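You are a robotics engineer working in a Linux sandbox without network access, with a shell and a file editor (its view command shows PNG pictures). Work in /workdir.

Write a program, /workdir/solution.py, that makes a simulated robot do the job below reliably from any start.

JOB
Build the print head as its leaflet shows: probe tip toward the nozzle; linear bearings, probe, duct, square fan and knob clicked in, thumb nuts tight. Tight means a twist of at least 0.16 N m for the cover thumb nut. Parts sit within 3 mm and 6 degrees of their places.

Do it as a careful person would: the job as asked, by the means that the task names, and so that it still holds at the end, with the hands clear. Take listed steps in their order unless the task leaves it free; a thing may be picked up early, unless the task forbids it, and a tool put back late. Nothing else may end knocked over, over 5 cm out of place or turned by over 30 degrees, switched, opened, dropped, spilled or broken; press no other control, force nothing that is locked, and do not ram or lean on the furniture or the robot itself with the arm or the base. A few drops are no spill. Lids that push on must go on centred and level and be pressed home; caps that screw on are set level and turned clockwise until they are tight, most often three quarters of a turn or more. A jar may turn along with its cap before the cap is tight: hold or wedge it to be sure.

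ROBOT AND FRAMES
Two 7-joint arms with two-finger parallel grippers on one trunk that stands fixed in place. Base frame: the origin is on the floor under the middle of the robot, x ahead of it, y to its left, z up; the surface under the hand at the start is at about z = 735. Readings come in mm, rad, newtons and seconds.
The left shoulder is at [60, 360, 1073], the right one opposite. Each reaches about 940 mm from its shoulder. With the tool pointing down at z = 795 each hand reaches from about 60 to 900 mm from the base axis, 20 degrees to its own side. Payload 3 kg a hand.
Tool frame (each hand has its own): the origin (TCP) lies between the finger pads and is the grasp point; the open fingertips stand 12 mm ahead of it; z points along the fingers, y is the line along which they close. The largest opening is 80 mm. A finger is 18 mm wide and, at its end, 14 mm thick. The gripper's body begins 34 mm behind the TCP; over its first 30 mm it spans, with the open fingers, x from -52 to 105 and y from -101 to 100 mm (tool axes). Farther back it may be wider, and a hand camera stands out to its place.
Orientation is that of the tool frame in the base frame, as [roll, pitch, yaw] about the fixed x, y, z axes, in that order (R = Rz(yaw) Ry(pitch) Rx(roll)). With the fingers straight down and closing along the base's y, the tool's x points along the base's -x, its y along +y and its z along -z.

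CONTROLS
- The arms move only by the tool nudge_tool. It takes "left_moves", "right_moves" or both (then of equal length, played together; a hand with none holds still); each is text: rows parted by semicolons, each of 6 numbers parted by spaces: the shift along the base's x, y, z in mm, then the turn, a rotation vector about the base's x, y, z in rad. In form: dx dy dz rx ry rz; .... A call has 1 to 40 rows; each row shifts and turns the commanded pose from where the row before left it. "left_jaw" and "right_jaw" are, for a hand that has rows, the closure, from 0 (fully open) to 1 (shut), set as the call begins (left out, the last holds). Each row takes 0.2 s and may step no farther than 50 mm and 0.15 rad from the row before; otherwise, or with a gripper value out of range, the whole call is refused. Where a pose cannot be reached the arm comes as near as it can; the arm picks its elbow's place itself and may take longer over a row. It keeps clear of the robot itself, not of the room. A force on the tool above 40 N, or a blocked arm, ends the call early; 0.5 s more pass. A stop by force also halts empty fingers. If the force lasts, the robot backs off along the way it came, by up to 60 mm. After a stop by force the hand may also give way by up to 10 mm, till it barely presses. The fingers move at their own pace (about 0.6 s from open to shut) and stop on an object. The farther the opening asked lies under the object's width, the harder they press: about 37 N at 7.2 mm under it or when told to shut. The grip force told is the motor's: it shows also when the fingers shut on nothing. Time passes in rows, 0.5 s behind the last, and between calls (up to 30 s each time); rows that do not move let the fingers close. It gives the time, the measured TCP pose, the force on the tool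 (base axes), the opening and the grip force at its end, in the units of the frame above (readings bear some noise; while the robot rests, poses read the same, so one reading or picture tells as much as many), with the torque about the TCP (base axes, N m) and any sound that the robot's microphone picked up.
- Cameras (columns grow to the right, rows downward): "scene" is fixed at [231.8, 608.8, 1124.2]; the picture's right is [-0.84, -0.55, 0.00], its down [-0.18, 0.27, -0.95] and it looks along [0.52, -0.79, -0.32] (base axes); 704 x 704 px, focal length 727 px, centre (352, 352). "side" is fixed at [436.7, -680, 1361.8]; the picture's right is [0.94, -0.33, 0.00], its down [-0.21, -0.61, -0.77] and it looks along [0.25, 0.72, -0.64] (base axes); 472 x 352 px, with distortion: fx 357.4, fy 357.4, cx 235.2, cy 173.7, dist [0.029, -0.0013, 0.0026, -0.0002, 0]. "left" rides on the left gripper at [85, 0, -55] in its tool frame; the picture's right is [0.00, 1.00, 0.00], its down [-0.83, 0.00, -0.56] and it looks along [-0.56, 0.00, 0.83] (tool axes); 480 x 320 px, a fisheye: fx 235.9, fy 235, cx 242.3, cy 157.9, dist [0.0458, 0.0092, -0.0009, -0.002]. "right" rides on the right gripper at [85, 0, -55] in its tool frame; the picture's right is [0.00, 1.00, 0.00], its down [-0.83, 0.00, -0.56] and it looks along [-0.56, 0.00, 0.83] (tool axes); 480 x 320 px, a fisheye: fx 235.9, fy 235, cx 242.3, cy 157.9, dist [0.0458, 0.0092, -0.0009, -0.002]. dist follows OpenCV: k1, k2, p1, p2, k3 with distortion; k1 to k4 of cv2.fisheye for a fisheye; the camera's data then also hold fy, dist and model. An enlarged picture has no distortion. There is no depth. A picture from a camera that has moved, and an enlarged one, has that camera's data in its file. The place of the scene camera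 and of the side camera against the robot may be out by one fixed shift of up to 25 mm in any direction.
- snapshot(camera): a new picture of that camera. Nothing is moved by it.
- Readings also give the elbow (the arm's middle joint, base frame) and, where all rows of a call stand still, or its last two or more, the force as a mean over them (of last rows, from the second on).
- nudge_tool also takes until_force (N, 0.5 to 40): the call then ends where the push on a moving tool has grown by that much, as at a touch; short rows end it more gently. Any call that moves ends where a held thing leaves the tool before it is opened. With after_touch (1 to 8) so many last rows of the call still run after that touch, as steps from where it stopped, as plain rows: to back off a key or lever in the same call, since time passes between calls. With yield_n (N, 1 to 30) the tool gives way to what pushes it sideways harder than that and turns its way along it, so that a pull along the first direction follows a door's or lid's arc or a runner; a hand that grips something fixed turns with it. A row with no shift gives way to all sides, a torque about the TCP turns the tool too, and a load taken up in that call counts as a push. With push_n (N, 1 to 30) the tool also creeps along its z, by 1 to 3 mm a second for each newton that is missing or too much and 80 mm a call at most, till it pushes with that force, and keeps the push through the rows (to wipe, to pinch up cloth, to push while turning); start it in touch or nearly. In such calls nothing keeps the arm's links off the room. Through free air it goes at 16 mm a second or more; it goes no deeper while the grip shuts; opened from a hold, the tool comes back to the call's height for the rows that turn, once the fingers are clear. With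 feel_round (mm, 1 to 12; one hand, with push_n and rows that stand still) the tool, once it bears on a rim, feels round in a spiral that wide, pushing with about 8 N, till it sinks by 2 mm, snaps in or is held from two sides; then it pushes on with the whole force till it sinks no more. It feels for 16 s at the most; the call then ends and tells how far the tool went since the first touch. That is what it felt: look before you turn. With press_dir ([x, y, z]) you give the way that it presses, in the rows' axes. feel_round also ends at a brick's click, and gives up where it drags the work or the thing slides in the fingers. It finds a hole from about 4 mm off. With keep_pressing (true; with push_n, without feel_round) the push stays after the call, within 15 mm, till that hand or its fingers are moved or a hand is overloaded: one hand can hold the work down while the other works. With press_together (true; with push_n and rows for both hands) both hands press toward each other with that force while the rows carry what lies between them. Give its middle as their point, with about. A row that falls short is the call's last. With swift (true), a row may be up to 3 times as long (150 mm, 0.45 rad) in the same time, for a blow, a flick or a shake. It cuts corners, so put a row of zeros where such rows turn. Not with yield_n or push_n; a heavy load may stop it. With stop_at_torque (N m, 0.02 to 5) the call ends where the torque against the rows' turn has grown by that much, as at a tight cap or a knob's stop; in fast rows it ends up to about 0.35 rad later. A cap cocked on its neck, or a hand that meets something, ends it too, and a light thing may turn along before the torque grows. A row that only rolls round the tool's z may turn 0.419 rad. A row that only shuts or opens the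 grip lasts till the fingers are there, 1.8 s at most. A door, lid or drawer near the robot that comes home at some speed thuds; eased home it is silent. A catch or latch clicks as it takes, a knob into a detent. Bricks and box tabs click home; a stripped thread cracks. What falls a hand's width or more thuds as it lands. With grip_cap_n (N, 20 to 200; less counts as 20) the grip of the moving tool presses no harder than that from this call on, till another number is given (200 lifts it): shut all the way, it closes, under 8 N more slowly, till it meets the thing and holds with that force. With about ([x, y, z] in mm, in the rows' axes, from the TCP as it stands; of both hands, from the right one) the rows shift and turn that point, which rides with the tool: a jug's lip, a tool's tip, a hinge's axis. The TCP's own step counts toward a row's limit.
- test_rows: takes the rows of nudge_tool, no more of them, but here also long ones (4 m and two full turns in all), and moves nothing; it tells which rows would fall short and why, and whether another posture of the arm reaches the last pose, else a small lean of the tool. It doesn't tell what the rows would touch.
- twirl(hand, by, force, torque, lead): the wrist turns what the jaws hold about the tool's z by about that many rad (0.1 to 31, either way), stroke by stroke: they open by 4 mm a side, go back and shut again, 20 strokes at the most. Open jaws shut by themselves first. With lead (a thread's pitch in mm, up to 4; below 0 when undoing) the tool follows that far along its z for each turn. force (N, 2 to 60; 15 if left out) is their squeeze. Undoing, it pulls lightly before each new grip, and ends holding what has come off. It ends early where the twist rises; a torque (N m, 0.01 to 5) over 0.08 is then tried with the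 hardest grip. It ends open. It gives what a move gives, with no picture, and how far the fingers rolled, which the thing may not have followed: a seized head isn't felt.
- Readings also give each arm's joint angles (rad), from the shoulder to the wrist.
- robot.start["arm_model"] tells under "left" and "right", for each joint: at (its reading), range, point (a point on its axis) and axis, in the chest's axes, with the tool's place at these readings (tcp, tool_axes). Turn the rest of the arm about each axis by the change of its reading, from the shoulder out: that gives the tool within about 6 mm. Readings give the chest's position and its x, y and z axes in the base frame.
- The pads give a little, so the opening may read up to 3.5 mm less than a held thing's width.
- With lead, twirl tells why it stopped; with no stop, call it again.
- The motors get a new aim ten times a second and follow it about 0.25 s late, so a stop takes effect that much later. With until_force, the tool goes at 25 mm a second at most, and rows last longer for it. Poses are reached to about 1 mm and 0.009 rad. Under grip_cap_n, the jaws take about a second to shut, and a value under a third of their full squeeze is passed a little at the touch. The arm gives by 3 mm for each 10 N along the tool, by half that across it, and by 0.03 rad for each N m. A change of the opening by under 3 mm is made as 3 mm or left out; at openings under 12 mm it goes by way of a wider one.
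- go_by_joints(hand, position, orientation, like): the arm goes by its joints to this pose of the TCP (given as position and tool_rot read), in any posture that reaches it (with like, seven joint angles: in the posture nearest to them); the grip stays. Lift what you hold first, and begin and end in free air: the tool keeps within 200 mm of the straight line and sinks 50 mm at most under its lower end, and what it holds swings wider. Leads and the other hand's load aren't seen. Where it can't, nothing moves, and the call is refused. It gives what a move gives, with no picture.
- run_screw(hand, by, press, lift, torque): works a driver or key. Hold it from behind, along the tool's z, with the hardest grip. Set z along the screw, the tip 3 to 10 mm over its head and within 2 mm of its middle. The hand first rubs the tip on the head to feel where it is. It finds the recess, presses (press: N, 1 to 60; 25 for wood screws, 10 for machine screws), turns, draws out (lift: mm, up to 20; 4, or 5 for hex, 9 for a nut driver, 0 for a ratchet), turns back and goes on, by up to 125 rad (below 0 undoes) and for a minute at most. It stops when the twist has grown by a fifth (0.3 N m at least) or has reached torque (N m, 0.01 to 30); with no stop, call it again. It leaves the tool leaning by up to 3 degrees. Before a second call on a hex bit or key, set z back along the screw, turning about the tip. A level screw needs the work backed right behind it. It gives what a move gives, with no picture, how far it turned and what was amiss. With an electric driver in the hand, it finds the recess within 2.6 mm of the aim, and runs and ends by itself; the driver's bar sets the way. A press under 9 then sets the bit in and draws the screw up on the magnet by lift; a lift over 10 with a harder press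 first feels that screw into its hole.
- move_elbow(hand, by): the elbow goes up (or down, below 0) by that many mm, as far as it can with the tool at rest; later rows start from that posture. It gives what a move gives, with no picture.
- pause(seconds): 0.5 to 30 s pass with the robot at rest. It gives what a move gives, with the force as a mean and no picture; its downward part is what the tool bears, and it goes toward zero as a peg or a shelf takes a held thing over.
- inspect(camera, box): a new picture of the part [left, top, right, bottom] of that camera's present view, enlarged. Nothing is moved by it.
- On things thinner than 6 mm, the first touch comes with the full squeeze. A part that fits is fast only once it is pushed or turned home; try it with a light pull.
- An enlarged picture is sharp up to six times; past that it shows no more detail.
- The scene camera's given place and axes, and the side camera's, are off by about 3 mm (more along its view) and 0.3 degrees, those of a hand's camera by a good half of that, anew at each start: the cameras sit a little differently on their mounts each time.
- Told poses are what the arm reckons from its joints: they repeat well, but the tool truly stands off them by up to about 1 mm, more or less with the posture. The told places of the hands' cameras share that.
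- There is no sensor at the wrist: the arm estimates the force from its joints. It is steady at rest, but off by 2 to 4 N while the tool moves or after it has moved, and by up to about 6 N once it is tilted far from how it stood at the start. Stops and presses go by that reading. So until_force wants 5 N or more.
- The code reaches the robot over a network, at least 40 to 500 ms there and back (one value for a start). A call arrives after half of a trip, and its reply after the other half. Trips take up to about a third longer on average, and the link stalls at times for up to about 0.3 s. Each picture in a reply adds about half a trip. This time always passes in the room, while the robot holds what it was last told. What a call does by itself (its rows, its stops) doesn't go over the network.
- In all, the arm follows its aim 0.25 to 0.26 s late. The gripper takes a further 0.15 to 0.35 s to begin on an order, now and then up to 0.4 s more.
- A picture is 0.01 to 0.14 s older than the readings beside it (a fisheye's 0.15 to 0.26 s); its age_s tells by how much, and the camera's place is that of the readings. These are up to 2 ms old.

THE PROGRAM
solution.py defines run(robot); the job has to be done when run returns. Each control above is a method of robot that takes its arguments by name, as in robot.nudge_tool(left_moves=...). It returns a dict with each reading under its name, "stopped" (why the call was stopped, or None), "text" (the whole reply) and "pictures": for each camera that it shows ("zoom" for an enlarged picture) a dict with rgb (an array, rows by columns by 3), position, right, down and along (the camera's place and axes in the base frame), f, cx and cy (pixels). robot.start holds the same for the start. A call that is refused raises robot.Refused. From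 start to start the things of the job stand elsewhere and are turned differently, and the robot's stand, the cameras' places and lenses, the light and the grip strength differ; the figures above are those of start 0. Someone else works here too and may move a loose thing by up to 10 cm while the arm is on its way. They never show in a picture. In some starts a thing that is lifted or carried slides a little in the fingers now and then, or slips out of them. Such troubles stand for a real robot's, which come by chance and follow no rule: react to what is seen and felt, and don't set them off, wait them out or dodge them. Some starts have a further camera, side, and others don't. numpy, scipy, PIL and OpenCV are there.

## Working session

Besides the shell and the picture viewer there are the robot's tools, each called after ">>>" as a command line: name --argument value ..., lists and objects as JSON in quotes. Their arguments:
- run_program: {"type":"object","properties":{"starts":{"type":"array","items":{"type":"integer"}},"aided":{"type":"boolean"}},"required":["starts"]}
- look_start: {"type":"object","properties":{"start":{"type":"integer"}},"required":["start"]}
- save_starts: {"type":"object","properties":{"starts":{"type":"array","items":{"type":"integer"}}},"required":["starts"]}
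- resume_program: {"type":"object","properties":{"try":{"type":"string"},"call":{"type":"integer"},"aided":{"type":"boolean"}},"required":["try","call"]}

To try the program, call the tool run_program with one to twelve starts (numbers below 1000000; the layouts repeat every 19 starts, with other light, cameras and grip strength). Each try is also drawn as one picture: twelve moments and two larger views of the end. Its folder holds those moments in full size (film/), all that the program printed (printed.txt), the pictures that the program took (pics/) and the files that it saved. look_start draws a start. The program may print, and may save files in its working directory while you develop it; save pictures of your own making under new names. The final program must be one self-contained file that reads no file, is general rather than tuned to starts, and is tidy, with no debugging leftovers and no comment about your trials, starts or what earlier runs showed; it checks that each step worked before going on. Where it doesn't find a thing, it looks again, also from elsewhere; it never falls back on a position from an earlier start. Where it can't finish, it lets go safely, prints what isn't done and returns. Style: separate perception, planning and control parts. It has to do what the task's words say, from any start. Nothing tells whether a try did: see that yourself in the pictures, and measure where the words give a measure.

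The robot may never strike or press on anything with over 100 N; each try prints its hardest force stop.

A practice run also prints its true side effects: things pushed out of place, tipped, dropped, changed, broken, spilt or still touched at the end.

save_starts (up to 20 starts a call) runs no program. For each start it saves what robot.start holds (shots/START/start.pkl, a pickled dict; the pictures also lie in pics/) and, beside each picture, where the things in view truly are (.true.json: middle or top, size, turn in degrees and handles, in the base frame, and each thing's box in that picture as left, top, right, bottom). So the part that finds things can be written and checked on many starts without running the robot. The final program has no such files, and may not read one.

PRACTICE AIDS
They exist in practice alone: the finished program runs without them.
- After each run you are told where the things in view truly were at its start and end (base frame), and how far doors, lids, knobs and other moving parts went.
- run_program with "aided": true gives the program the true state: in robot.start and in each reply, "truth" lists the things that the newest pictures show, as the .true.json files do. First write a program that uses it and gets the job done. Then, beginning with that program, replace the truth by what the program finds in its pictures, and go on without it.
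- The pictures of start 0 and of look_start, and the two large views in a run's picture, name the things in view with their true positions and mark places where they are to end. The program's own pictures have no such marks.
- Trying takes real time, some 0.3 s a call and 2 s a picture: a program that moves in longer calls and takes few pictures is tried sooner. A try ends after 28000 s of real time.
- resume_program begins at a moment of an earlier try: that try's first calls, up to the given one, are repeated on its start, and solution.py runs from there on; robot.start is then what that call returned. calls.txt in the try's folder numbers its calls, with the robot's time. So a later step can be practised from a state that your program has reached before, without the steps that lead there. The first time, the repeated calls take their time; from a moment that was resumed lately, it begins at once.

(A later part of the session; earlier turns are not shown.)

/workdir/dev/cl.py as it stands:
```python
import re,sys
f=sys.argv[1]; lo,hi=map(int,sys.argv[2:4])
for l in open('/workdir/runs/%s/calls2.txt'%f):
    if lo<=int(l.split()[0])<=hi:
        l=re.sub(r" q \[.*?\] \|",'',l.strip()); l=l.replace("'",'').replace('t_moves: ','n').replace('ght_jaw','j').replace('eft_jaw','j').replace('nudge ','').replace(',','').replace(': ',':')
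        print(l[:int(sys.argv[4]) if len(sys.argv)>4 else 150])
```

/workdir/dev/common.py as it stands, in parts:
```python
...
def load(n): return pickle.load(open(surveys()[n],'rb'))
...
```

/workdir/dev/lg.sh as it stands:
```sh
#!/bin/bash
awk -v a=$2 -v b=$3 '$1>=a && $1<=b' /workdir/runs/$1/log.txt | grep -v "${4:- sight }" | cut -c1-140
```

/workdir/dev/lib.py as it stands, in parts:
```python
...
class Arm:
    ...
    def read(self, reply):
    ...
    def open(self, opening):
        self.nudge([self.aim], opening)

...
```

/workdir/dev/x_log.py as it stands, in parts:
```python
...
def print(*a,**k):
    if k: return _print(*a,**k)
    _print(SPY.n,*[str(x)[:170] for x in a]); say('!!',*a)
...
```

```bash
cd /workdir; ls runs/026_start2 runs/026_start2/film; cd dev; ./lg.sh 026_start12 135 215; python3 cl.py 026_start12 145 200 260
```

```text
runs/026_start2:
calls.txt
calls2.txt
film
film.png
log.pkl
log.txt
pics
printed.txt
solution.py

runs/026_start2/film:
00_0s.png
01_47s.png
02_84s.png
03_124s.png
04_178s.png
05_252s.png
06_387s.png
07_535s.png
08_713s.png
09_835s.png
10_978s.png
11_1124s.png
137 lower 12 False [0.3 0.3 5.5] []
138 lower 32.0 True [ 2.7  1.5 19.9] ['snap']
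142 fit_flat [-1.7  2.7 -0.7][0.  0.  0.2] 0.94
142 fit_seated [-0.1 -0.8 -1.3][ 0.9  0.3 -0.1] 0.97
142 > mount ======== duct
142 > take duct [ 530.  -143.4  746.5] 0.85 v3 right g0 f0 lean 0.00 play 14 cost 0.1
146 lower 12 False [ 0.6 -0.3 -0.5] ['snap']
147 fit_closely [-0.6  1.  -0.2][-0.   0.   0.2] 0.30 0.94
148 lower 10 False [-0.   0.2  0.1] ['snap']
150 < take 37.6
151 !! Trying again: the right hand stopped in row 5 (right hand): the held thing left the tool; the commanded pose is now the measured one
153 > mount ======== duct
155 sight_carriage 0.87 [606.4  14.6 735. ]
161 strange_spots [array([499.4, -67.6, 742. ]), array([496.4, -61.6, 775. ]), array([511.4, -79.6, 799. ]), array([508.4, -91.6, 766. ])]
167 sight_fallen duct 0.89 [496.9 -67.  744.3] tilt 89
167 > rescue duct
167 way right [498.5 -66.8 750.3] lean 0.39 open 54 cost 1.3 tilt after 14 [ 540.  -110.7  749.2]
169 lower 8 False [ 0.1  0.7 -0.7] ['snap']
173 lower 7 True [ 0.6 -0.4 12.1] ['snap']
175 < rescue 
177 sight_carriage 0.88 [606.   15.4 735. ]
185 !! Trying again: the right hand fell short
188 > mount ======== duct
190 sight_carriage 0.86 [608.8  14.2 735. ]
198 !! Trying again: the right hand fell short
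201 > mount ======== duct
203 sight_carriage 0.87 [608.2  14.6 735. ]
211 !! Trying again: the right hand fell short
214 > mount ======== duct
145 t224 r {j:0.35 n5} [531.6 -144.7 819.4] F [0.8 0.4 1.2] Mz -0.24 w 51.7 0.0
146 t227 r {l_force:12 n10} [530.9 -145.0 777.5] F [1.0 0.3 0.0] Mz -0.22 w 51.7 0.2
147 inspect right
148 t229 r {l_force:10 n8} [531.4 -144.6 750.9] F [0.1 -0.7 -0.1] Mz -0.17 w 51.7 0.0
149 t230 r {j:1.0 n1} [531.1 -144.6 750.5] F [0.1 -0.8 0.1] Mz -0.18 w 37.6 29.0
150 t232 r {n2} [531.0 -144.6 770.4] F [0.1 -0.2 -0.8] Mz -0.3 w 37.6 29.1
151 t233 r {n5} [539.5 -22.7 817.0] F [0.4 -0.6 -0.1] Mz -0.07 w 0.0 15.5 stopped in row 5 (right hand):the held thing left the tool; the commanded pose is now the measured one
152 t234 r {j:0.93 n1} [539.3 -22.6 818.7] F [0.4 -0.4 -0.2] Mz -0.06 w 6.1 0.1
153 t236 r {n3} [539.7 -22.7 854.7] F [1.4 0.4 -0.2] Mz -0.23 w 6.1 0.0
154 t240 r {n19} [567.7 -12.7 1020.3] F [0.4 -0.3 0.2] Mz -0.13 w 6.1 0.1
155 inspect right
156 t243 r {n8} [440.4 4.4 967.4] F [1.3 -0.9 -0.3] Mz -0.07 w 6.1 0.1
157 inspect right
158 t247 r {n16} [564.4 -120.1 967.3] F [0.1 0.6 0.5] Mz -0.14 w 6.1 0.1
159 inspect right
160 t250 r {n12} [560.9 -6.5 988.6] F [-0.7 -0.1 2.1] Mz -0.08 w 6.1 0.0
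161 inspect right
162 t254 r {n10} [402.9 -37.8 958.7] F [0.9 0.9 0.9] Mz -0.1 w 6.1 0.1
163 inspect right
164 t258 r {n16} [521.6 -166.1 959.1] F [0.6 -0.5 0.2] Mz -0.18 w 6.1 0.0
165 inspect right
166 t261 r {n13} [560.7 -26.4 970.0] F [-0.7 0.7 0.7] Mz -0.12 w 6.1 0.1
167 inspect right
168 t287 r {j:0.33 n12} [498.5 -66.2 849.3] F [1.8 -0.8 0.0] Mz -0.21 w 53.4 0.1
169 t294 r {l_force:8 n34} [498.6 -66.1 749.6] F [0.5 -0.6 0.0] Mz -0.02 w 53.4 0.0
170 t296 r {j:1.0 n1} [498.7 -66.1 749.8] F [0.6 -0.5 0.2] Mz -0.03 w 37.6 28.9
171 t298 r {n9} [498.5 -66.2 775.0] F [1.5 -0.8 -1.3] Mz -0.04 w 37.6 29.5
172 t303 r {n22} [540.3 -110.7 773.8] F [1.9 0.5 -0.2] Mz -0.34 w 37.6 29.3
173 t307 r {l_force:7 n20} [540.6 -111.1 749.3] F [2.1 1.4 0.4] Mz -0.49 w 37.4 29.0 stopped in row 16 (right hand)
174 t308 r {j:0.2 n1} [540.6 -110.8 750.3] F [1.7 1.6 -0.3] Mz -0.51 w 63.5 0.1
175 t310 r {n7} [540.1 -111.1 849.6] F [0.7 1.1 0.2] Mz -0.48 w 63.5 0.1
176 t315 r {n20} [567.7 -12.2 1020.2] F [-0.3 0.3 0.6] Mz -0.37 w 63.5 0.0
177 inspect right
178 t318 r {n9} [453.8 -72.2 966.6] F [0.9 0.8 1.0] Mz -0.23 w 63.5 0.1
179 inspect right
180 t322 r {n16} [556.7 -214.6 966.6] F [0.6 0.3 0.4] Mz -0.25 w 63.5 0.1
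181 inspect right
182 t326 r {n12} [590.8 -93.8 982.5] F [-0.9 0.3 1.3] Mz -0.03 w 63.5 0.2
183 t326 r {n1} [591.0 -94.6 983.2] F [-1.3 0.1 1.5] Mz -0.08 w 63.5 0.0
184 t327 r {n1} [591.1 -94.7 983.2] F [-1.2 0.2 1.4] Mz -0.01 w 63.5 0.0 right hand out of reach approached as far as the arm can:row 1 (row 1:joint 1 at its end (1 is at the shoulder); short by 4.0 mm and 0.017 rad)
185 t328 r {n1} [591.1 -94.7 983.2] F [-1.2 0.2 1.4] Mz -0.01 w 63.5 0.0
186 t329 r {j:0.13 n1} [591.0 -94.9 984.2] F [-1.0 0.1 1.8] Mz -0.06 w 69.5 0.1
187 t330 r {n1} [590.9 -94.9 984.2] F [-1.1 0.1 1.8] Mz -0.06 w 69.5 0.0
188 t331 move_ r {hand:right by:300} [591.0 -94.9 984.2] F [-1.1 0.0 1.9] Mz -0.06 w 69.5 0.0 right hand out of reach approached as far as the arm can:row 1
189 t332 r {n4} [567.5 -12.3 1019.8] F [-1.0 0.5 -0.1] Mz 0.04 w 69.5 0.0
190 inspect right
191 t336 r {n9} [452.9 -72.2 967.3] F [1.1 -1.0 0.0] Mz -0.07 w 69.5 0.0
192 inspect right
193 t340 r {n16} [556.0 -214.3 967.1] F [0.3 0.4 1.5] Mz -0.29 w 69.5 0.1
194 inspect right
195 t344 r {n12} [588.6 -93.7 983.3] F [-1.0 -1.2 1.2] Mz -0.18 w 69.5 0.2
196 t345 r {n1} [588.8 -93.6 983.7] F [-1.4 -1.0 1.1] Mz -0.13 w 69.5 0.1
197 t346 r {n1} [588.8 -93.6 983.6] F [-1.3 -0.9 1.0] Mz -0.13 w 69.5 0.1 right hand out of reach approached as far as the arm can:row 1 (row 1:joint 1 at its end (1 is at the shoulder); short by 5.0 mm and 0.017 rad)
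198 t346 r {n1} [588.8 -93.6 983.6] F [-1.3 -0.9 0.9] Mz -0.14 w 69.5 0.0
199 t348 r {j:0.06 n1} [588.9 -93.3 984.6] F [-1.3 -1.0 0.8] Mz -0.16 w 75.4 0.1
200 t349 r {n1} [588.9 -93.3 984.5] F [-1.4 -0.9 0.9] Mz -0.16 w 75.4 0.1
```

View /workdir/runs/026_start2/film.png

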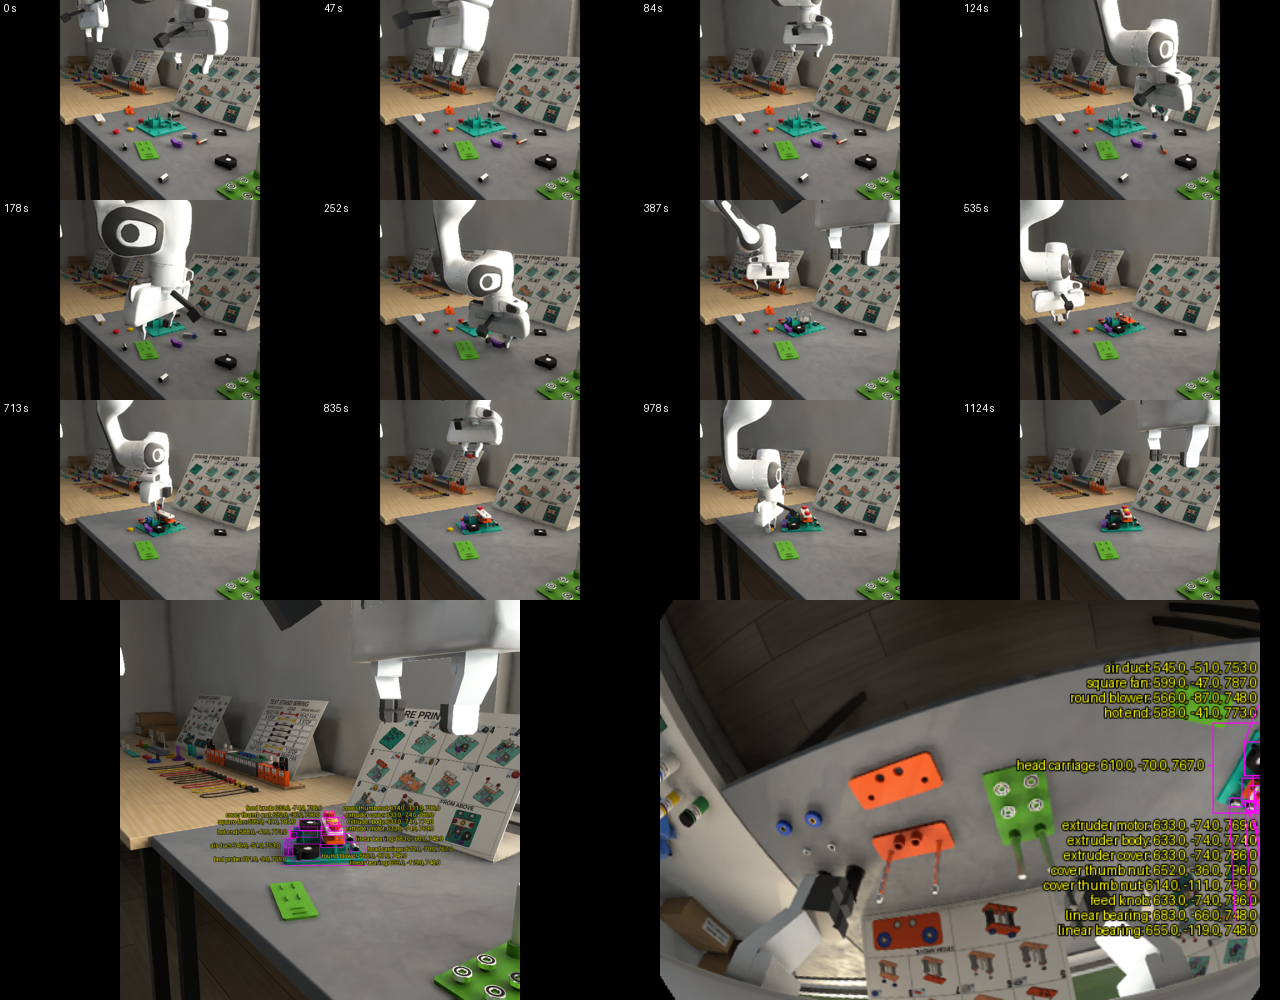

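```bash
cd /workdir/dev; cat qs.py; awk '$1>=142 && $1<=200 && $3!=""' ../runs/026_start12/calls2.txt | grep -o '^[0-9]* \|\] F\|q \[[^]]*\]' | tr -d '\n' | sed 's/\] F//g; s/\]/]\n/g' | head -50; grep -n "fit_seated" ../runs/026_start2/log.txt | head -2;  grep -n "fit_seated" ../runs/026_start10/log.txt | head -2
```

```text
import re,sys
f,side=sys.argv[1:3]; lo,hi=map(int,sys.argv[3:5]); last=None
for l in open('/workdir/runs/%s/calls2.txt'%f):
    m=re.match(r'(\d+) t(\d+) (\S+) (\w) \{.*\} (\[.*?\]) F.* q (\[.*?\])',l)
    if m and m[4]==side and lo<=int(m[1])<=hi:
        q=[float(x) for x in m[6][1:-1].split()]
        if last is None or max(abs(a-b) for a,b in zip(q[:3],last))>0.25: print(m[1],[round(x) for x in eval(m[5])],q); last=q
142 143 q [ 0.2  0.2  0.3 -1.9]
144 145 q [ 0.2  0.4  0.2 -1.9]
146 q [ 0.2  0.5  0.2 -1.9]
147 148 q [ 0.2  0.6  0.2 -1.9]
149 q [ 0.2  0.6  0.2 -1.9]
150 q [ 0.2  0.5  0.2 -1.9]
151 q [ 0.3  0.5  0.3 -2.2]
152 q [ 0.3  0.5  0.3 -2.2]
153 q [ 0.2  0.5  0.4 -2.2]
154 q [0.5 0.4 0.1 0. ]
155 156 q [0.7 0.1 0.1 1.1]
157 158 q [ 0.4  0.2  0.1 -1.4]
159 160 q [ 0.7  0.7 -0.1 -0. ]
161 162 q [ 0.8 -0.1 -0.1  1.1]
163 164 q [ 0.6  0.  -0.3 -1.4]
165 166 q [ 0.8  0.8 -0.3 -0.1]
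167 168 q [ 1.1  0.3 -0.5  0.4]
169 q [ 0.9  0.6 -0.3  0.4]
170 q [ 0.9  0.6 -0.3  0.4]
171 q [ 1.   0.6 -0.3  0.4]
172 q [ 1.7  1.  -1.  -0.8]
173 q [ 1.7  1.1 -1.  -0.8]
174 q [ 1.7  1.1 -1.  -0.8]
175 q [ 1.8  0.8 -1.1 -1. ]
176 q [ 1.2  0.6 -0.8 -0.2]
177 178 q [ 1.9 -0.1 -1.3  1.2]
179 180 q [ 2.  -0.6 -1.6 -0.9]
181 182 q [ 2.9 -1.3 -1.6  0.6]
183 q [ 2.9 -1.3 -1.6  0.5]
184 q [ 2.9 -1.3 -1.6  0.6]
185 q [ 2.9 -1.3 -1.6  0.6]
186 q [ 2.9 -1.3 -1.6  0.6]
187 q [ 2.9 -1.3 -1.6  0.6]
188 q [ 2.9 -1.3 -1.6  0.6]
189 q [ 2.8 -1.2 -1.5  0.6]
190 191 q [ 2.3 -1.2 -1.4  1.9]
192 193 q [ 2.  -1.5 -1.4 -0.6]
194 195 q [ 2.9 -1.3 -1.6  0.6]
196 q [ 2.9 -1.3 -1.6  0.6]
197 q [ 2.9 -1.3 -1.6  0.6]
198 q [ 2.9 -1.3 -1.6  0.6]
199 q [ 2.9 -1.3 -1.6  0.6]
200 q [ 2.9 -1.3 -1.6  0.6]
26:104 fit_seated [-0.2 -0.9 -0.4][ 0.5 -0.1  0.1] 0.94
31:109 fit_seated [ 0.2 -0.2  0.1][0.1 0.1 0.2] 0.86
26:101 fit_seated [-0.1  0.8  0.1][ 0.1 -0.1 -0.1] 0.93
31:106 fit_seated [ 0.4 -0.1 -0.5][-0.3  0.2 -1.6] 0.93
```

```bash
cd /workdir/dev; python3 - <<'E'
import pickle,numpy as np
s=pickle.load(open('../shots/0/start.pkl','rb'))
np.set_printoptions(precision=3,suppress=True)
for side in ('left','right'):
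    m=s['arm_model'][side]
    for k in ('at','range','point','axis','tcp','tool_axes'): print(side,k,np.array(m[k]).tolist())
E
ls; sed -n 1,40p show.py
```

```text
left at [0.16633, -0.35011, 0.14731, 2.41117, 0.0576, 1.07757, 0.27821]
left range [[-2.86234, 2.86234], [-1.72788, 1.72788], [-2.86234, 2.86234], [0.10472, 3.03687], [-2.86234, 2.86234], [-0.57596, 3.12414], [-3.64774, 2.07694]]
left point [[60.0, 360.0, 0.0], [60.0, 360.0, 0.0], [-46.9, 377.9, 296.8], [26.7, 353.3, 324.8], [388.2, 245.4, 215.6], [388.2, 245.4, 215.6], [472.8, 221.2, 108.6]]
left axis [[0.0, 0.0, -1.0], [0.1656, 0.9862, 0.0], [0.3382, -0.0568, -0.9394], [0.2997, 0.9527, 0.0503], [-0.8471, 0.2415, 0.4734], [0.2739, 0.9618, -0.0004], [0.0001, 0.0004, 1.0]]
left tcp [472.8, 221.2, 8.6]
left tool_axes [[-1.0, -0.0007, 0.0001], [-0.0007, 1.0, -0.0004], [-0.0001, -0.0004, -1.0]]
right at [0.16895, -0.33772, 0.1227, 2.46598, 0.04869, 1.01142, 0.26005]
right range [[-2.86234, 2.86234], [-1.72788, 1.72788], [-2.86234, 2.86234], [0.10472, 3.03687], [-2.86234, 2.86234], [-0.57596, 3.12414], [-3.64774, 2.07694]]
right point [[60.0, -360.0, 0.0], [60.0, -360.0, 0.0], [-43.2, -377.6, 298.2], [31.3, -354.7, 325.3], [387.1, -256.2, 191.4], [387.1, -256.2, 191.4], [472.2, -233.6, 84.4]]
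right axis [[0.0, 0.0, 1.0], [-0.1682, 0.9858, 0.0], [-0.3266, -0.0557, 0.9435], [-0.2807, 0.9589, -0.0405], [0.8193, 0.2174, -0.5306], [-0.256, 0.9667, 0.0007], [-0.0001, 0.0007, -1.0]]
right tcp [472.1, -233.5, -15.6]
right tool_axes [[-1.0, 0.0012, 0.0001], [0.0012, 1.0, 0.0007], [-0.0001, 0.0007, -1.0]]
base.py
build.sh
cl.py
common.py
ed.py
f1.out
f1.py
f2.py
f3.py
lg.sh
lib.py
mkresume.py
mont.py
nuts.py
ortho.py
ov.py
pfit.py
pmodels.py
qs.py
replay.py
show.py
slides.py
t1.py
t10.py
t11.py
t12.py
t13.py
t14.py
t15.py
t16.py
t17.py
t18.py
t19.py
t2.py
t20.py
t21.py
t22.py
t3.py
t4.py
t5.py
t6.py
t7.py
t8.py
t9.py
x_log.py
x_move.py
x_nut.py
x_resume.py
x_survey.py
x_try1.py
# show.py RUN n [n...] : draws the fits logged at these calls (raw | overlay)
from replay import *
r=Run(sys.argv[1]); ims=[]; raw='-r' in sys.argv
for n in [int(a) for a in sys.argv[2:] if a!='-r']:
    for e in [e for e in r.log if e[0]==n and e[1] in('fit_held','fit_lying','fit_seated','sight')][-1:] or [e for e in r.log if e[0]==n and e[1] in('fit_flat',)][-1:]:
        a,res=r.un(e[2]),r.un(e[3])
        if e[1]=='fit_held': v,sh,T=a[0],a[1].shape,a[3]@res[0]
        elif e[1]=='sight': v,sh,T=a[0],a[1].shape,res.pose
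        else: v,sh,T=a[0][-1],getattr(a[1],'shape',a[1]),getattr(res,'pose',res)
        if raw: ims.append(draw(v,[]))
        ims.append(label(draw(v,[(sh,T,(0,255,255))]),'%d %s'%(n,e[1])))
grid(ims,min(len(ims),4),'/workdir/pics/a.png')
```

```bash
cd /workdir/dev; python3 show.py 026_start2 -r 104 && cp ../pics/a.png ../pics/a1.png; python3 show.py 026_start10 -r 101 && cp ../pics/a.png ../pics/a2.png; python3 -c "
from PIL import Image
a=Image.open('../pics/a1.png');b=Image.open('../pics/a2.png')
c=Image.new('RGB',(a.width,a.height*2));c.paste(a,(0,0));c.paste(b,(0,a.height));c.save('../pics/a.png')"; ./lg.sh 026_start5 60 150; python3 cl.py 026_start5 78 112 230
```

```text
64 clutter_in 9313
64 > mount ======== probe
68 > take probe [ 505.8 -196.2  741. ] 0.54 v2 right g0 f0 lean 0.00 play 14 cost 0.0
72 lower 12 False [-0.1 -0.3 -0.5] []
73 fit_closely [ 0.4 -0.1 -0.8][-0.  -0.  -0.2] 0.81 0.95
74 lower 10 False [0.3 0.  0.2] []
76 < take 11.2
78 fit_held [ 0.1 -0.  -0. ][-0.3 -0.8  0.4] 0.98
79 fit_flat [-0.1  0.7 -0.3][-0. -0.  0.] 0.93
81 fit_flat [-0.2 -0.3  0.1][0.  0.  0.1] 0.80
82 fit_held [ 0.  -0.  -0.1][-0.4 -0.6  0.1] 0.98
84 lower 12 False [ 0.2 -0.   0.5] []
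88 fit_flat [ 0.3 -0.4 -0. ][ 0.   0.  -0.1] 0.91
88 fit_seated [ 0.   1.1 -2.5][0.9 0.2 0.7] 0.75
88 > press 
91 lower 32.0 False [-0.4 -0.1 14.8] []
91 < press []
94 fit_flat [-1.2  0.4 -0.3][0.  0.  0.1] 0.83
94 fit_seated [-1.2  1.3 -2.8][-4.2 -0.8  2.6] 0.90
94 > press 
96 lower 32.0 True [ 0.4  1.7 15.2] []
96 < press []
99 fit_flat [-0.7  0.6  0.1][0.  0.  0.1] 0.84
99 fit_seated [-1.5  1.1 -3.1][-0.5 -1.1  0.2] 0.83
99 > mount ======== bearing
99 > rescue bearing
99 way right [ 630.7 -141.6  750.8] lean -0.52 open 39 cost 0.6 tilt after 0 [ 573.8 -155.9  750.9]
101 lower 8 False [ 0.8  0.8 -0.9] []
102 !! Trying again: the fingers missed the bearing
104 > mount ======== bearing
106 sight_carriage 0.81 [544.4  83.8 735. ]
112 strange_spots [array([ 564.2, -151.2,  745. ]), array([ 735.2, -103.2,  808. ]), array([684.2, -73.2, 748. ]), array([ 684.2, -211.2,  7
118 sight_fallen bearing 0.90 [ 562.9 -150.5  742.2] tilt 2
118 > take bearing [ 562.8 -150.4  742.5] 1.00 v2 left g0 f0 lean 0.00 play 14 cost 0.1
125 lower 12 False [-0.  -0.5  0.3] []
126 fit_closely [-0.3 -1.3 -0.3][ 0.   0.  -0.4] 0.82 1.00
127 lower 10 False [-0.1 -0.1 -1.1] []
129 < take 23.1
131 fit_held [ 0.  -0.   0.2][0.1 1.6 0.2] 1.00
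132 fit_flat [-0.1 -1.   0.1][ 0.  -0.   0.7] 0.94
134 fit_flat [ 0.1  0.  -0. ][0. 0. 0.] 0.91
135 fit_held [ 0.  -0.   0.1][0.1 1.7 0.1] 1.00
139 lower 12 True [ 0.3 -0.2  5.9] []
140 lower 32.0 True [ 1.  -0.8 20.1] []
144 fit_flat [0.8 0.6 0.1][0.  0.  0.1] 0.94
144 fit_seated [-0.1 -1.1 -1.7][1.  0.1 0.5] 0.99
144 > press 
146 lower 32.0 True [ 1.3  0.1 15.4] ['snap']
146 < press ['snap']
149 fit_flat [ 0.  -0.1 -0.1][ 0.   0.  -0.1] 0.92
149 fit_seated [-0.  -1.  -1.4][1.  0.1 0.5] 0.98
149 > mount ======== bearing
78 inspect right
79 inspect right
80 t151 r {n3} [495.2 142.0 774.7] F [-0.6 0.1 2.3] Mz 0.03 w 11.2 29.9
81 inspect right
82 inspect right
83 t154 r {n4} [495.5 141.8 772.6] F [-1.5 0.3 1.2] Mz 0.07 w 11.2 30.1
84 t156 r {l_force:12 n7} [495.8 141.5 764.7] F [-0.5 -0.9 0.8] Mz 0.06 w 11.2 30.1
85 t158 r {j:0.8 n1} [496.0 141.6 766.0] F [-0.3 0.7 2.3] Mz 0.01 w 16.4 0.0
86 t159 r {n4} [496.0 141.1 825.4] F [-1.1 -1.0 0.9] Mz -0.29 w 16.4 0.0
87 t162 r {j:0.0 n1} [495.9 141.4 825.4] F [-1.1 -0.9 1.1] Mz -0.26 w 79.8 0.1
88 inspect right
89 t165 r {j:1.0 n11} [514.4 138.5 785.3] F [-1.4 0.6 1.5] Mz -0.28 w 0.0 21.5
90 t172 r {l_force:32.0 n28} [515.2 140.3 772.9] F [-6.0 -5.9 30.7] Mz 0.03 w 0.0 21.5
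91 t173 r {n1} [514.1 138.3 772.8] F [-2.0 -0.5 4.7] Mz 0.01 w 0.0 21.4
92 t175 r {n4} [514.2 138.2 824.8] F [-0.6 -0.8 -0.7] Mz -0.26 w 0.0 20.8
93 t176 r {j:0.0 n1} [514.3 138.3 824.6] F [-0.7 -0.8 -0.6] Mz -0.24 w 79.8 0.0
94 inspect right
95 t179 r {j:1.0 n4} [514.5 139.7 784.4] F [-2.0 -0.6 1.6] Mz -0.06 w 0.0 21.4
96 t185 r {l_force:32.0 n28} [515.3 141.2 772.9] F [-0.1 0.0 2.1] Mz -0.11 w 9.9 0.1 stops so far:1 the hardest at 40 N stopped in row 24 (right hand):the force on the tool passed its limit at 40 N (the readings are from after the
97 t186 r {n4} [515.5 140.8 824.2] F [-0.9 0.2 0.7] Mz -0.26 w 0.0 0.1 stops so far:1 the hardest at 40 N
98 t188 r {j:0.0 n1} [515.3 141.2 825.2] F [0.5 0.0 -0.3] Mz -0.31 w 80.1 0.1 stops so far:1 the hardest at 40 N
99 inspect right
100 t195 r {j:0.51 n10} [630.8 -140.0 850.4] F [-1.5 -0.3 1.7] Mz -0.09 w 40.0 0.1 stops so far:1 the hardest at 40 N
101 t203 r {l_force:8 n34} [631.5 -140.8 749.9] F [-0.2 -0.7 2.6] Mz 0.1 w 40.0 0.8 stops so far:1 the hardest at 40 N
102 t205 r {j:1.0 n1} [631.5 -140.6 750.0] F [-0.4 -0.5 2.0] Mz 0.11 w 0.0 23.1 stops so far:1 the hardest at 40 N
103 t206 r {j:0.93 n1} [631.8 -140.7 751.2] F [-0.1 0.5 1.8] Mz -0.1 w 6.0 0.0 stops so far:1 the hardest at 40 N
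104 t208 r {n7} [631.8 -141.2 853.8] F [1.0 -1.4 0.6] Mz -0.01 w 6.0 0.0 stops so far:1 the hardest at 40 N
105 t213 r {n19} [510.1 52.7 1019.3] F [0.7 -1.2 0.5] Mz -0.3 w 6.0 0.0 stops so far:1 the hardest at 40 N
106 inspect right
107 t218 r {n11} [547.3 -91.5 966.5] F [-1.2 0.9 1.3] Mz -0.12 w 6.0 0.1 stops so far:1 the hardest at 40 N
108 inspect right
109 t222 r {n16} [633.9 -243.0 967.0] F [-1.9 0.3 2.0] Mz -0.01 w 6.0 0.1 stops so far:1 the hardest at 40 N
110 inspect right
111 t226 r {n12} [659.8 -132.2 986.9] F [-1.6 0.4 1.5] Mz -0.13 w 6.0 0.1 stops so far:1 the hardest at 40 N
112 inspect right
```

View /workdir/pics/a.png

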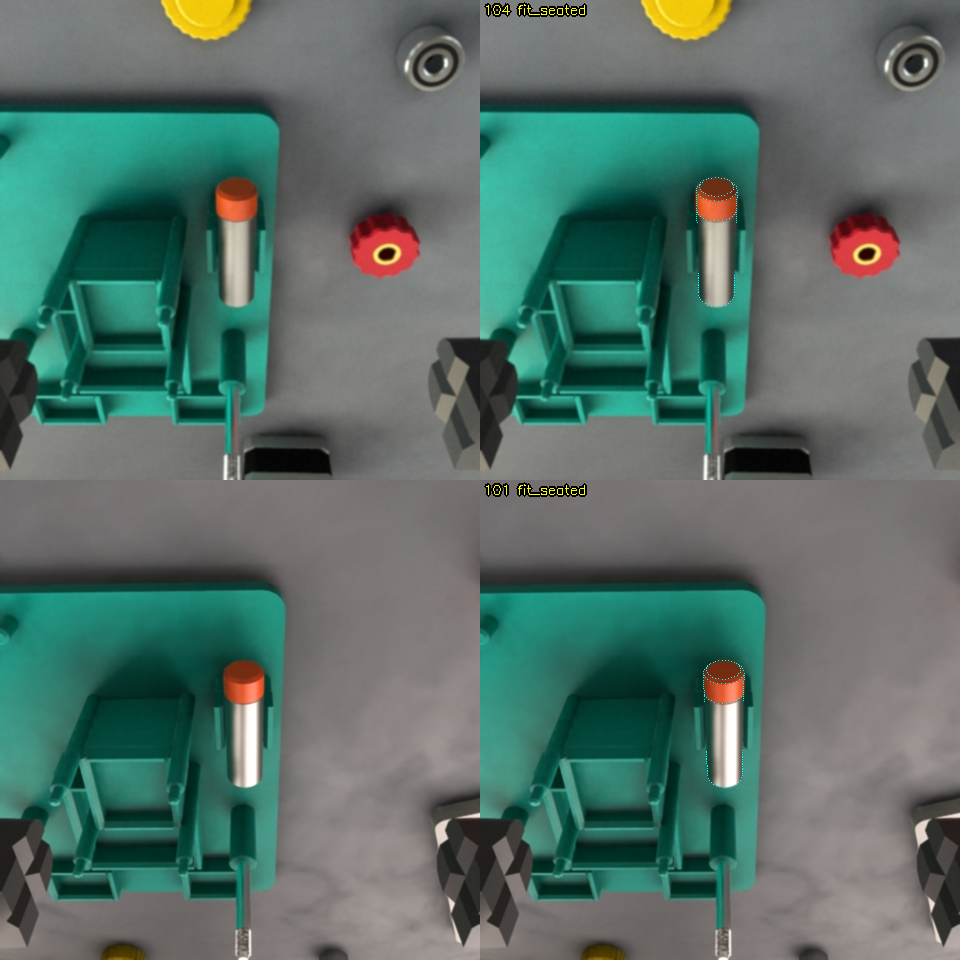

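```bash
cd /workdir/dev; python3 show.py 026_start5 73 82 88 94 && cat > ends.py <<'E'
# ends.py: offsets of parts from their seats in the carriage frame, from the truth in the run folder if there is one
import sys,glob,os
print(os.listdir('../runs/026_start5')); print(open('../runs/026_start5/printed.txt').read()[-600:])
E
python3 ends.py; grep -H "fit_seated" ../runs/02[56]_*/log.txt | awk -F: '!s[$1]++' | cut -c9-; grep -H -A12 "take probe" ../runs/026_*/log.txt | grep "take probe\|fit_closely\|fit_held" | cut -c9-
```

```text
['calls2.txt', 'log.txt', 'film', 'calls.txt', 'solution.py', 'printed.txt', 'pics', 'log.pkl', 'film.png']
102 Trying again: the fingers missed the bearing
668 The print head is built.
668 In doubt: the probe is in place, but no click was heard
real 2341 cpu 103

025_start1/log.txt:87 fit_seated [-0.2 -0.2 -0.5][ 0.3 -0.  -1.5] 0.92
025_start2/log.txt:88 fit_seated [-0.1  0.4  0.1][ 0.1 -0.1 -0. ] 0.92
025_start3/log.txt:87 fit_seated [ 0.1 -0.9  1.1][-0.3 -0.1 -0.3] 0.82
025_start5/log.txt:90 fit_seated [ 0.1 -0.1 -0.2][-0.   0.1 -0.1] 0.84
025_start6/log.txt:87 fit_seated [-0.2  0.7 -0.5][-0.5 -0.5 -1.2] 0.80
025_start7/log.txt:86 fit_seated [0.1 0.5 0.1][-0.1  0.3  0.5] 0.85
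025_start8/log.txt:137 fit_seated [-0.3 -0.3  0.4][ 0.  -0.2  0.3] 0.97
026_start10/log.txt:101 fit_seated [-0.1  0.8  0.1][ 0.1 -0.1 -0.1] 0.93
026_start11/log.txt:86 fit_seated [ 0.3 -1.3  0.7][ 0.6  0.4 -0. ] 0.78
026_start12/log.txt:88 fit_seated [ 0.2 -0.4  0.1][ 0.2  0.4 -0. ] 0.92
026_start13/log.txt:134 fit_seated [-0.2  0.3  0.2][ 0.  -0.   0.2] 0.92
026_start2/log.txt:104 fit_seated [-0.2 -0.9 -0.4][ 0.5 -0.1  0.1] 0.94
026_start5/log.txt:88 fit_seated [ 0.   1.1 -2.5][0.9 0.2 0.7] 0.75
026_start6/log.txt:91 fit_seated [ 0.2 -0.4 -0.4][-0.3  0.4 -0.8] 0.92
026_start9/log.txt:90 fit_seated [-0.2 -0.6 -0.1][ 0.2 -0.   0.1] 0.94
026_start10/log.txt:64 > take probe [ 357.7 -197.   741. ] 0.88 v2 left g0 f0 lean 0.00 play 14 cost 1.3
026_start10/log.txt-69 fit_closely [-0.  -2.4  0. ][-0.   0.   0.1] 0.37 0.00
026_start10/log.txt:79 > take probe [ 450.2 -205.9  741. ] 0.94 v2 right g0 f1 lean 0.00 play 14 cost 2.3
026_start10/log.txt-84 fit_closely [-0.2  0.  -0.1][ 0. -0.  0.] 0.98 0.85
026_start10/log.txt-89 fit_held [-0.   0.  -0.3][ 0.1 -0.3 -1.9] 0.69
026_start10/log.txt-93 fit_held [-0.  -0.1 -0.3][ 0.   0.1 -0.8] 0.76
026_start11/log.txt:65 > take probe [435.3  47.2 741. ] 0.81 v3 left g0 f0 lean 0.00 play 14 cost 0.0
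026_start11/log.txt-70 fit_closely [-1.1  0.  -0.1][ 0.  -0.   0.2] 0.75 0.91
026_start11/log.txt-75 fit_held [-0.  -0.1  0.2][ 0.  -0.1 -0. ] 0.80
026_start11/log.txt-79 fit_held [ 0.1 -0.1  0.2][ 0.   0.4 -0.1] 0.85
026_start12/log.txt:64 > take probe [ 432.8 -282.7  741. ] 0.65 v2 right g0 f1 lean 0.00 play 14 cost 0.1
026_start12/log.txt-71 fit_closely [ 0.   0.1 -0.6][ 0. -0.  0.] 0.78 0.88
026_start12/log.txt-76 fit_held [ 0.   0.1 -0.4][ 0.  -0.  -1.8] 0.71
026_start12/log.txt-80 fit_held [-0.  -0.1 -0.4][ 0.  -0.1 -0.6] 0.68
026_start13/log.txt:110 > take probe [ 649.6 -332.9  741. ] 0.79 v2 right g0 f1 lean 0.00 play 14 cost 0.1
026_start13/log.txt-118 fit_closely [ 0.3 -1.2  0. ][ 0.  -0.  -1.1] 0.59 0.94
026_start13/log.txt-123 fit_held [-0.   0.1 -0.5][ 0.   3.6 -1.1] 0.63
026_start13/log.txt-127 fit_held [-0.  -0.  -0.5][-0.   4.3  0.2] 0.59
026_start2/log.txt:66 > take probe [ 630.6 -281.1  741. ] 0.76 v4 right g0 f1 lean 0.00 play 14 cost 0.0
026_start2/log.txt-74 fit_closely [-0.  -2.2  0. ][-0.   0.   0.1] 0.53 0.00
026_start2/log.txt:82 > take probe [ 589.7 -329.6  741. ] 0.92 v2 right g0 f1 lean 0.00 play 14 cost 0.3
026_start2/log.txt-87 fit_closely [ 0.4 -0.   0.1][ 0.   0.  -0.1] 0.96 0.93
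026_start2/log.txt-92 fit_held [ 0.  -0.   0.6][ 0.  -0.5  0. ] 0.67
026_start2/log.txt-96 fit_held [ 0.  -0.   0.6][ 0.1 -0.5 -0. ] 0.76
026_start5/log.txt:68 > take probe [ 505.8 -196.2  741. ] 0.54 v2 right g0 f0 lean 0.00 play 14 cost 0.0
026_start5/log.txt-73 fit_closely [ 0.4 -0.1 -0.8][-0.  -0.  -0.2] 0.81 0.95
026_start5/log.txt-78 fit_held [ 0.1 -0.  -0. ][-0.3 -0.8  0.4] 0.98
026_start5/log.txt-82 fit_held [ 0.  -0.  -0.1][-0.4 -0.6  0.1] 0.98
026_start6/log.txt:65 > take probe [ 674.5 -295.1  741. ] 0.80 v2 right g1 f0 lean 0.30 play 14 cost 3.7
026_start6/log.txt-74 fit_closely [ 0.1 -0.  -0.2][0.  0.  0.2] 0.96 0.90
026_start6/log.txt-79 fit_held [-0.   0.   0.2][-0.1 -1.2  0.1] 0.98
026_start6/log.txt-83 fit_held [ 0.   0.1 -0.1][-0.1  0.7 -0.3] 0.98
026_start9/log.txt:68 > take probe [ 496.9 -256.7  741. ] 0.85 v2 right g0 f1 lean 0.00 play 14 cost 0.8
026_start9/log.txt-73 fit_closely [-0.   0.1 -0.4][ 0.   0.  -0.2] 0.86 0.89
026_start9/log.txt-78 fit_held [-0.  -0.1 -0.1][ 0.1 -0.1 -1.1] 0.86
026_start9/log.txt-82 fit_held [-0.  -0.1 -0.1][ 0.1 -0.1 -1.1] 0.87
```

View /workdir/pics/a.png

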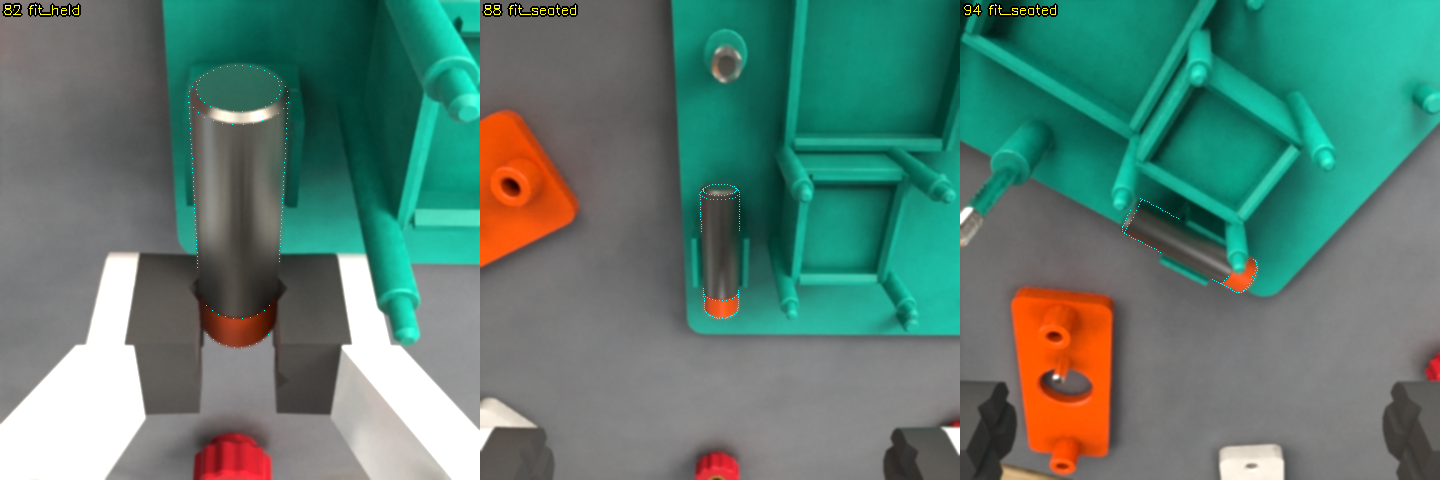

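```bash
cd /workdir/dev
./lg.sh 026_start2 205 222 | cut -c1-150; echo; ./lg.sh 026_start2 558 572| cut -c1-150; echo; ./lg.sh 026_start2 668 690| cut -c1-150; echo; ./lg.sh 026_start6 192 240| cut -c1-150; echo; ./lg.sh 026_start10 245 264| cut -c1-150; echo;  ./lg.sh 026_start11 140 290| cut -c1-150
```

```text
206 fit_flat [-0.  -0.1  0. ][0. 0. 0.] 0.53
207 fit_held [ 0.  -0.3  0.3][ 0.1 -0.1  0.1] 0.77
211 lower 12 False [0.2 0.4 1.1] []
215 fit_flat [-0.8  0.6  0.3][0.  0.  0.4] 0.50
215 !! Trying again: the carriage is not where it was
219 sight_carriage 0.84 [594.5 -91.9 735. ]
219 > mount ======== blower
222 fit_flat [-0.2 -0.3  1.1][-0.  -0.   0.1] 0.87
222 fit_seated [ 0.2 -0.5 -1.4][-0.5  0.1  0.3] 0.77
222 > mount ======== hot end
222 > take hot end [ 629.4 -227.7  742.9] 0.90 v2 right g0 f1 lean 0.00 play 14 cost 0.0

558 lower 10 False [ 0.2 -0.6  1.9] []
560 < take 21.6
562 fit_held [-0.  -0.  -0.1][0.5 0.8 0. ] 0.72
563 fit_flat [-0.   0.   0.1][ 0.   0.  -0.9] 0.68
565 fit_flat [0.4 0.3 0.3][ 0.   0.  -0.4] 0.47
565 !! Trying again: the carriage is not where it was
568 sight_carriage 0.83 [596.4 -76.8 735. ]
568 > mount ======== thumb nut
570 fit_held [-0.  -0.  -0.1][0.5 0.9 0. ] 0.73
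571 fit_flat [ 0.7 -0.4 -0. ][ 0.  -0.   0.1] 0.91

668 fit_flat [-0.5  0.1 -0.1][0.  0.  0.1] 0.91
668 fit_seated [ 0.1 -0.5  0. ][-1.6  1.1  0. ] 0.84
668 > mount ======== knob
668 > take knob [487.4 -50.1 740.1] 0.99 v7 right g0 f0 lean 0.00 play 14 cost 0.0
672 lower 12 False [ 0.4 -0.1 -1.2] []
673 fit_closely [-0.  0. -0.][ 0.  0. -0.] 0.90 0.98
674 lower 10 False [-0.1 -0.5  0.1] []
676 < take 22.4
678 fit_held [-1.1 -0.1  1.2][-0.  -1.9  0. ] 0.94
679 fit_flat [ 0.7 -0.   0. ][ 0.  0. -0.] 0.88
680 > lay_down [472.6 -30.7 735. ]
682 fit_held [ 0.  0. -0.][0.1 0.2 0. ] 0.96
684 lower 8 True [ 0.4 -0.3  2.9] []
686 !! Trying again: the knob slid in the fingers
688 > mount ======== knob
688 > take knob [472.6 -30.7 740.1] 1.00 v2 left g0 f0 lean 0.00 play 14 cost 0.0

192 lower 12 False [-0.3  0.2  0.4] []
196 fit_flat [ 0.3 -0.   0.7][0.  0.  0.1] 0.85
196 fit_seated [ 0.2 -0.4 -0.5][-0.2 -2.4  0.1] 0.82
196 > mount ======== hot end
196 > rescue hot end
196 way right [ 750.7 -242.   750.8] lean 0.20 open 69 cost 0.8 tilt after 0 [ 572.7 -183.6  750.8]
198 lower 8 False [ 0.   0.1 -0.5] []
202 lower 7 True [ 0.8  0.1 12.1] []
204 < rescue 
204 !! Trying again: the hot end lay too cramped to be held properly
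207 > mount ======== hot end
209 sight_carriage 0.77 [595.  -30.3 735. ]
215 strange_spots [array([ 587.7, -181.8,  745. ]), array([ 584.7, -193.8,  784. ])]
221 sight_fallen hot end 0.89 [ 573.2 -180.8  742.9] tilt 1
221 > take hot end [ 573.4 -180.9  743. ] 1.00 v2 right g0 f0 lean -0.30 play 14 cost 1.0
225 lower 12 False [ 0.6 -0.2  0. ] []
226 fit_closely [-0.1 -0.1 -0. ][0. 0. 0.] 0.82 0.83
227 lower 10 False [-0.1  0.3  0.3] []
229 < take 21.1
231 fit_held [-0.5  0.1  1.5][ 0.   8.9 -0.1] 1.00
232 fit_flat [ 0.4 -0.5  0. ][-0.   0.  -0.3] 0.94
233 > lay_down [ 573.2 -194.8  735. ]
235 fit_held [-0.  0.  0.][-0.2  0.8 -0.2] 1.00
237 lower 8 True [ 0.1 -0.6  4.7] []
239 !! Trying again: the hot end slid in the fingers

245 fit_flat [-0.   0.2 -0.4][ 0.  0. -0.] 0.91
245 fit_seated [ 0.5 -0.3  0.2][ 0.1 -0.2  0. ] 0.97
245 > mount ======== extruder body
245 > take extruder body [415.3  61.5 743.8] 0.88 v2 right g0 f1 lean 0.00 play 14 cost 0.4
249 lower 12 False [ 0.2 -0.5 -0.6] []
250 fit_closely [-0.1  0.6 -0.8][0. 0. 0.] 0.89 0.94
251 lower 10 False [-0.7  0.1  0.4] []
253 < take 36.8
255 fit_held [-0.8  0.   0.4][0.  4.1 0.1] 0.93
256 fit_flat [ 0.1 -0.1  0. ][0.  0.  0.4] 0.94
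257 > lay_down [456.9  61.4 735. ]
259 fit_held [-0.  -0.  -0.1][-0.   0.1 -0. ] 0.95
261 lower 8 True [0.2 0.8 3.2] []
263 !! Trying again: the extruder body slid in the fingers

168 > take bearing [369.4  10.9 742.5] 0.96 v3 right g0 f0 lean -0.15 play 14 cost 1.4
177 lower 12 False [-0.4 -0.7  0.4] ['snap']
178 fit_closely [-0.1  0.1 -0.1][-0.   0.   0.2] 0.92 0.96
179 lower 10 False [ 0.5 -0.   0.2] ['snap']
181 < take 23.1
183 fit_held [ 0.  -0.  -0.2][-0.1  0.8  0. ] 0.98
184 fit_flat [-0.4  0.3 -0.3][ 0.   0.  -0.1] 0.88
186 fit_flat [-0.  -0.1 -0. ][0.  0.  0.1] 0.83
187 fit_held [-0.4 -0.  -0.1][-0.1  2.7 -0. ] 0.95
192 lower 12 False [0.1 0.1 5.9] []
193 lower 32.0 True [ 3.4  2.9 19.9] ['snap']
197 fit_flat [2.5 1.  2.1][ 0.   0.  -0.9] 0.71
197 fit_seated [-0.   0.9 -2.6][-1.  -0.5  0.4] 0.98
197 > mount ======== duct
197 > take duct [494.9   4.  746.5] 0.99 v5 right g0 f1 lean 0.00 play 14 cost 0.0
201 lower 12 False [-0.5 -0.6 -0.4] ['snap']
202 fit_closely [-0.1  0.  -0.2][ 0.  -0.  -0.1] 0.95 0.92
203 lower 10 False [ 0.   0.  -0.2] ['snap']
205 < take 37.4
207 fit_held [ 0.1 -0.1 -0.4][-0.3 -0.2  0.5] 0.92
208 fit_flat [ 1.1  2.1 -1.4][0. 0. 1.] 0.87
210 fit_flat [ 0.  -0.1 -0.4][0. 0. 0.] 0.83
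211 fit_held [ 0.1 -0.1 -0.4][-0.3 -0.4  0.6] 0.91
215 lower 12 True [ 0.3  0.1 12. ] []
218 fit_flat [ 0.2  0.  -0.2][0.  0.  0.2] 0.85
219 fit_held [ 0.  -0.1 -0.4][-0.5 -0.4  0.7] 0.96
221 lower 12 True [0.4 0.4 7. ] []
222 lower 32.0 True [ 2.4  1.5 18.8] ['snap']
226 fit_flat [ 1.8 -1.4  3.4][ 0.   0.  -2.1] 0.61
226 fit_seated [-1.6  0.8  1.5][ 0.5 -2.4 -2.5] 0.31
226 !! Trying again: the duct is not in its seat
228 > mount ======== duct
230 sight_carriage 0.83 [614.5  87.6 735. ]
236 strange_spots [array([627.1,  20.6, 754. ]), array([612.1,  17.6, 784. ]), array([657.1,  20.6, 739. ]), array([642.1,   2.6, 778. ])]
242 sight_fallen duct 0.87 [625.6  20.9 753.7] tilt 1
245 fit_flat [-0.8 -0.7  0.5][-0. -0. -0.] 0.94
245 fit_seated [-0.2 -0.3  1.8][-0.3 -0.6  0.9] 0.88
245 > mount ======== blower
245 > take blower [370.8 109.7 742.4] 0.86 v5 left g0 f0 lean 0.00 play 14 cost 0.5
252 lower 12 False [ 0.6 -0.  -2.4] ['snap']
253 fit_closely [ 0.5  0.1 -0.9][ 0.  -0.  -0.1] 0.86 0.83
254 lower 10 False [-0.1 -0.3  0.2] ['snap']
256 < take 50.3
258 fit_held [-0.   0.2 -0.8][0.5 0.5 0.3] 0.86
259 fit_flat [-0.4  0.2 -0.8][0.  0.  0.3] 0.96
261 fit_flat [-0.2 -0.2  0.2][ 0.  0. -0.] 0.83
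262 fit_held [-0.   0.  -0.9][ 0.   0.8 -0. ] 0.78
265 lower 12 False [ 0.2 -0.1  0.2] []
269 fit_flat [ 0.3 -0.2  0.1][ 0.  0. -0.] 0.89
269 fit_seated [ 0.5 -0.2 -1.2][0.  0.5 0.1] 0.84
269 > mount ======== hot end
269 > take hot end [512.6 -93.4 743. ] 0.85 v6 left g0 f1 lean 0.45 play 14 cost 1.9
273 lower 12 False [-0.5  0.   0.2] []
274 fit_closely [ 0.4 -0.   0.4][-0.   0.   0.2] 0.94 0.99
275 lower 10 False [ 0.4  0.2 -0.2] []
277 < take 21.1
279 fit_held [-0.  -0.1  0.1][-0.1 -0.8 -0.1] 0.88
280 fit_flat [ 0.6 -0.2  0.6][ 0.   0.  -0.1] 0.88
282 fit_flat [-0.   0.  -0.1][ 0.  0. -0.] 0.96
283 fit_held [-0.  -0.1  0. ][0.1 0.1 0.2] 0.93
287 lower 12 True [ 0.3 -0.3  9.2] []
290 fit_flat [-0.4 -0.4 -0.5][0.  0.  0.1] 0.96
```

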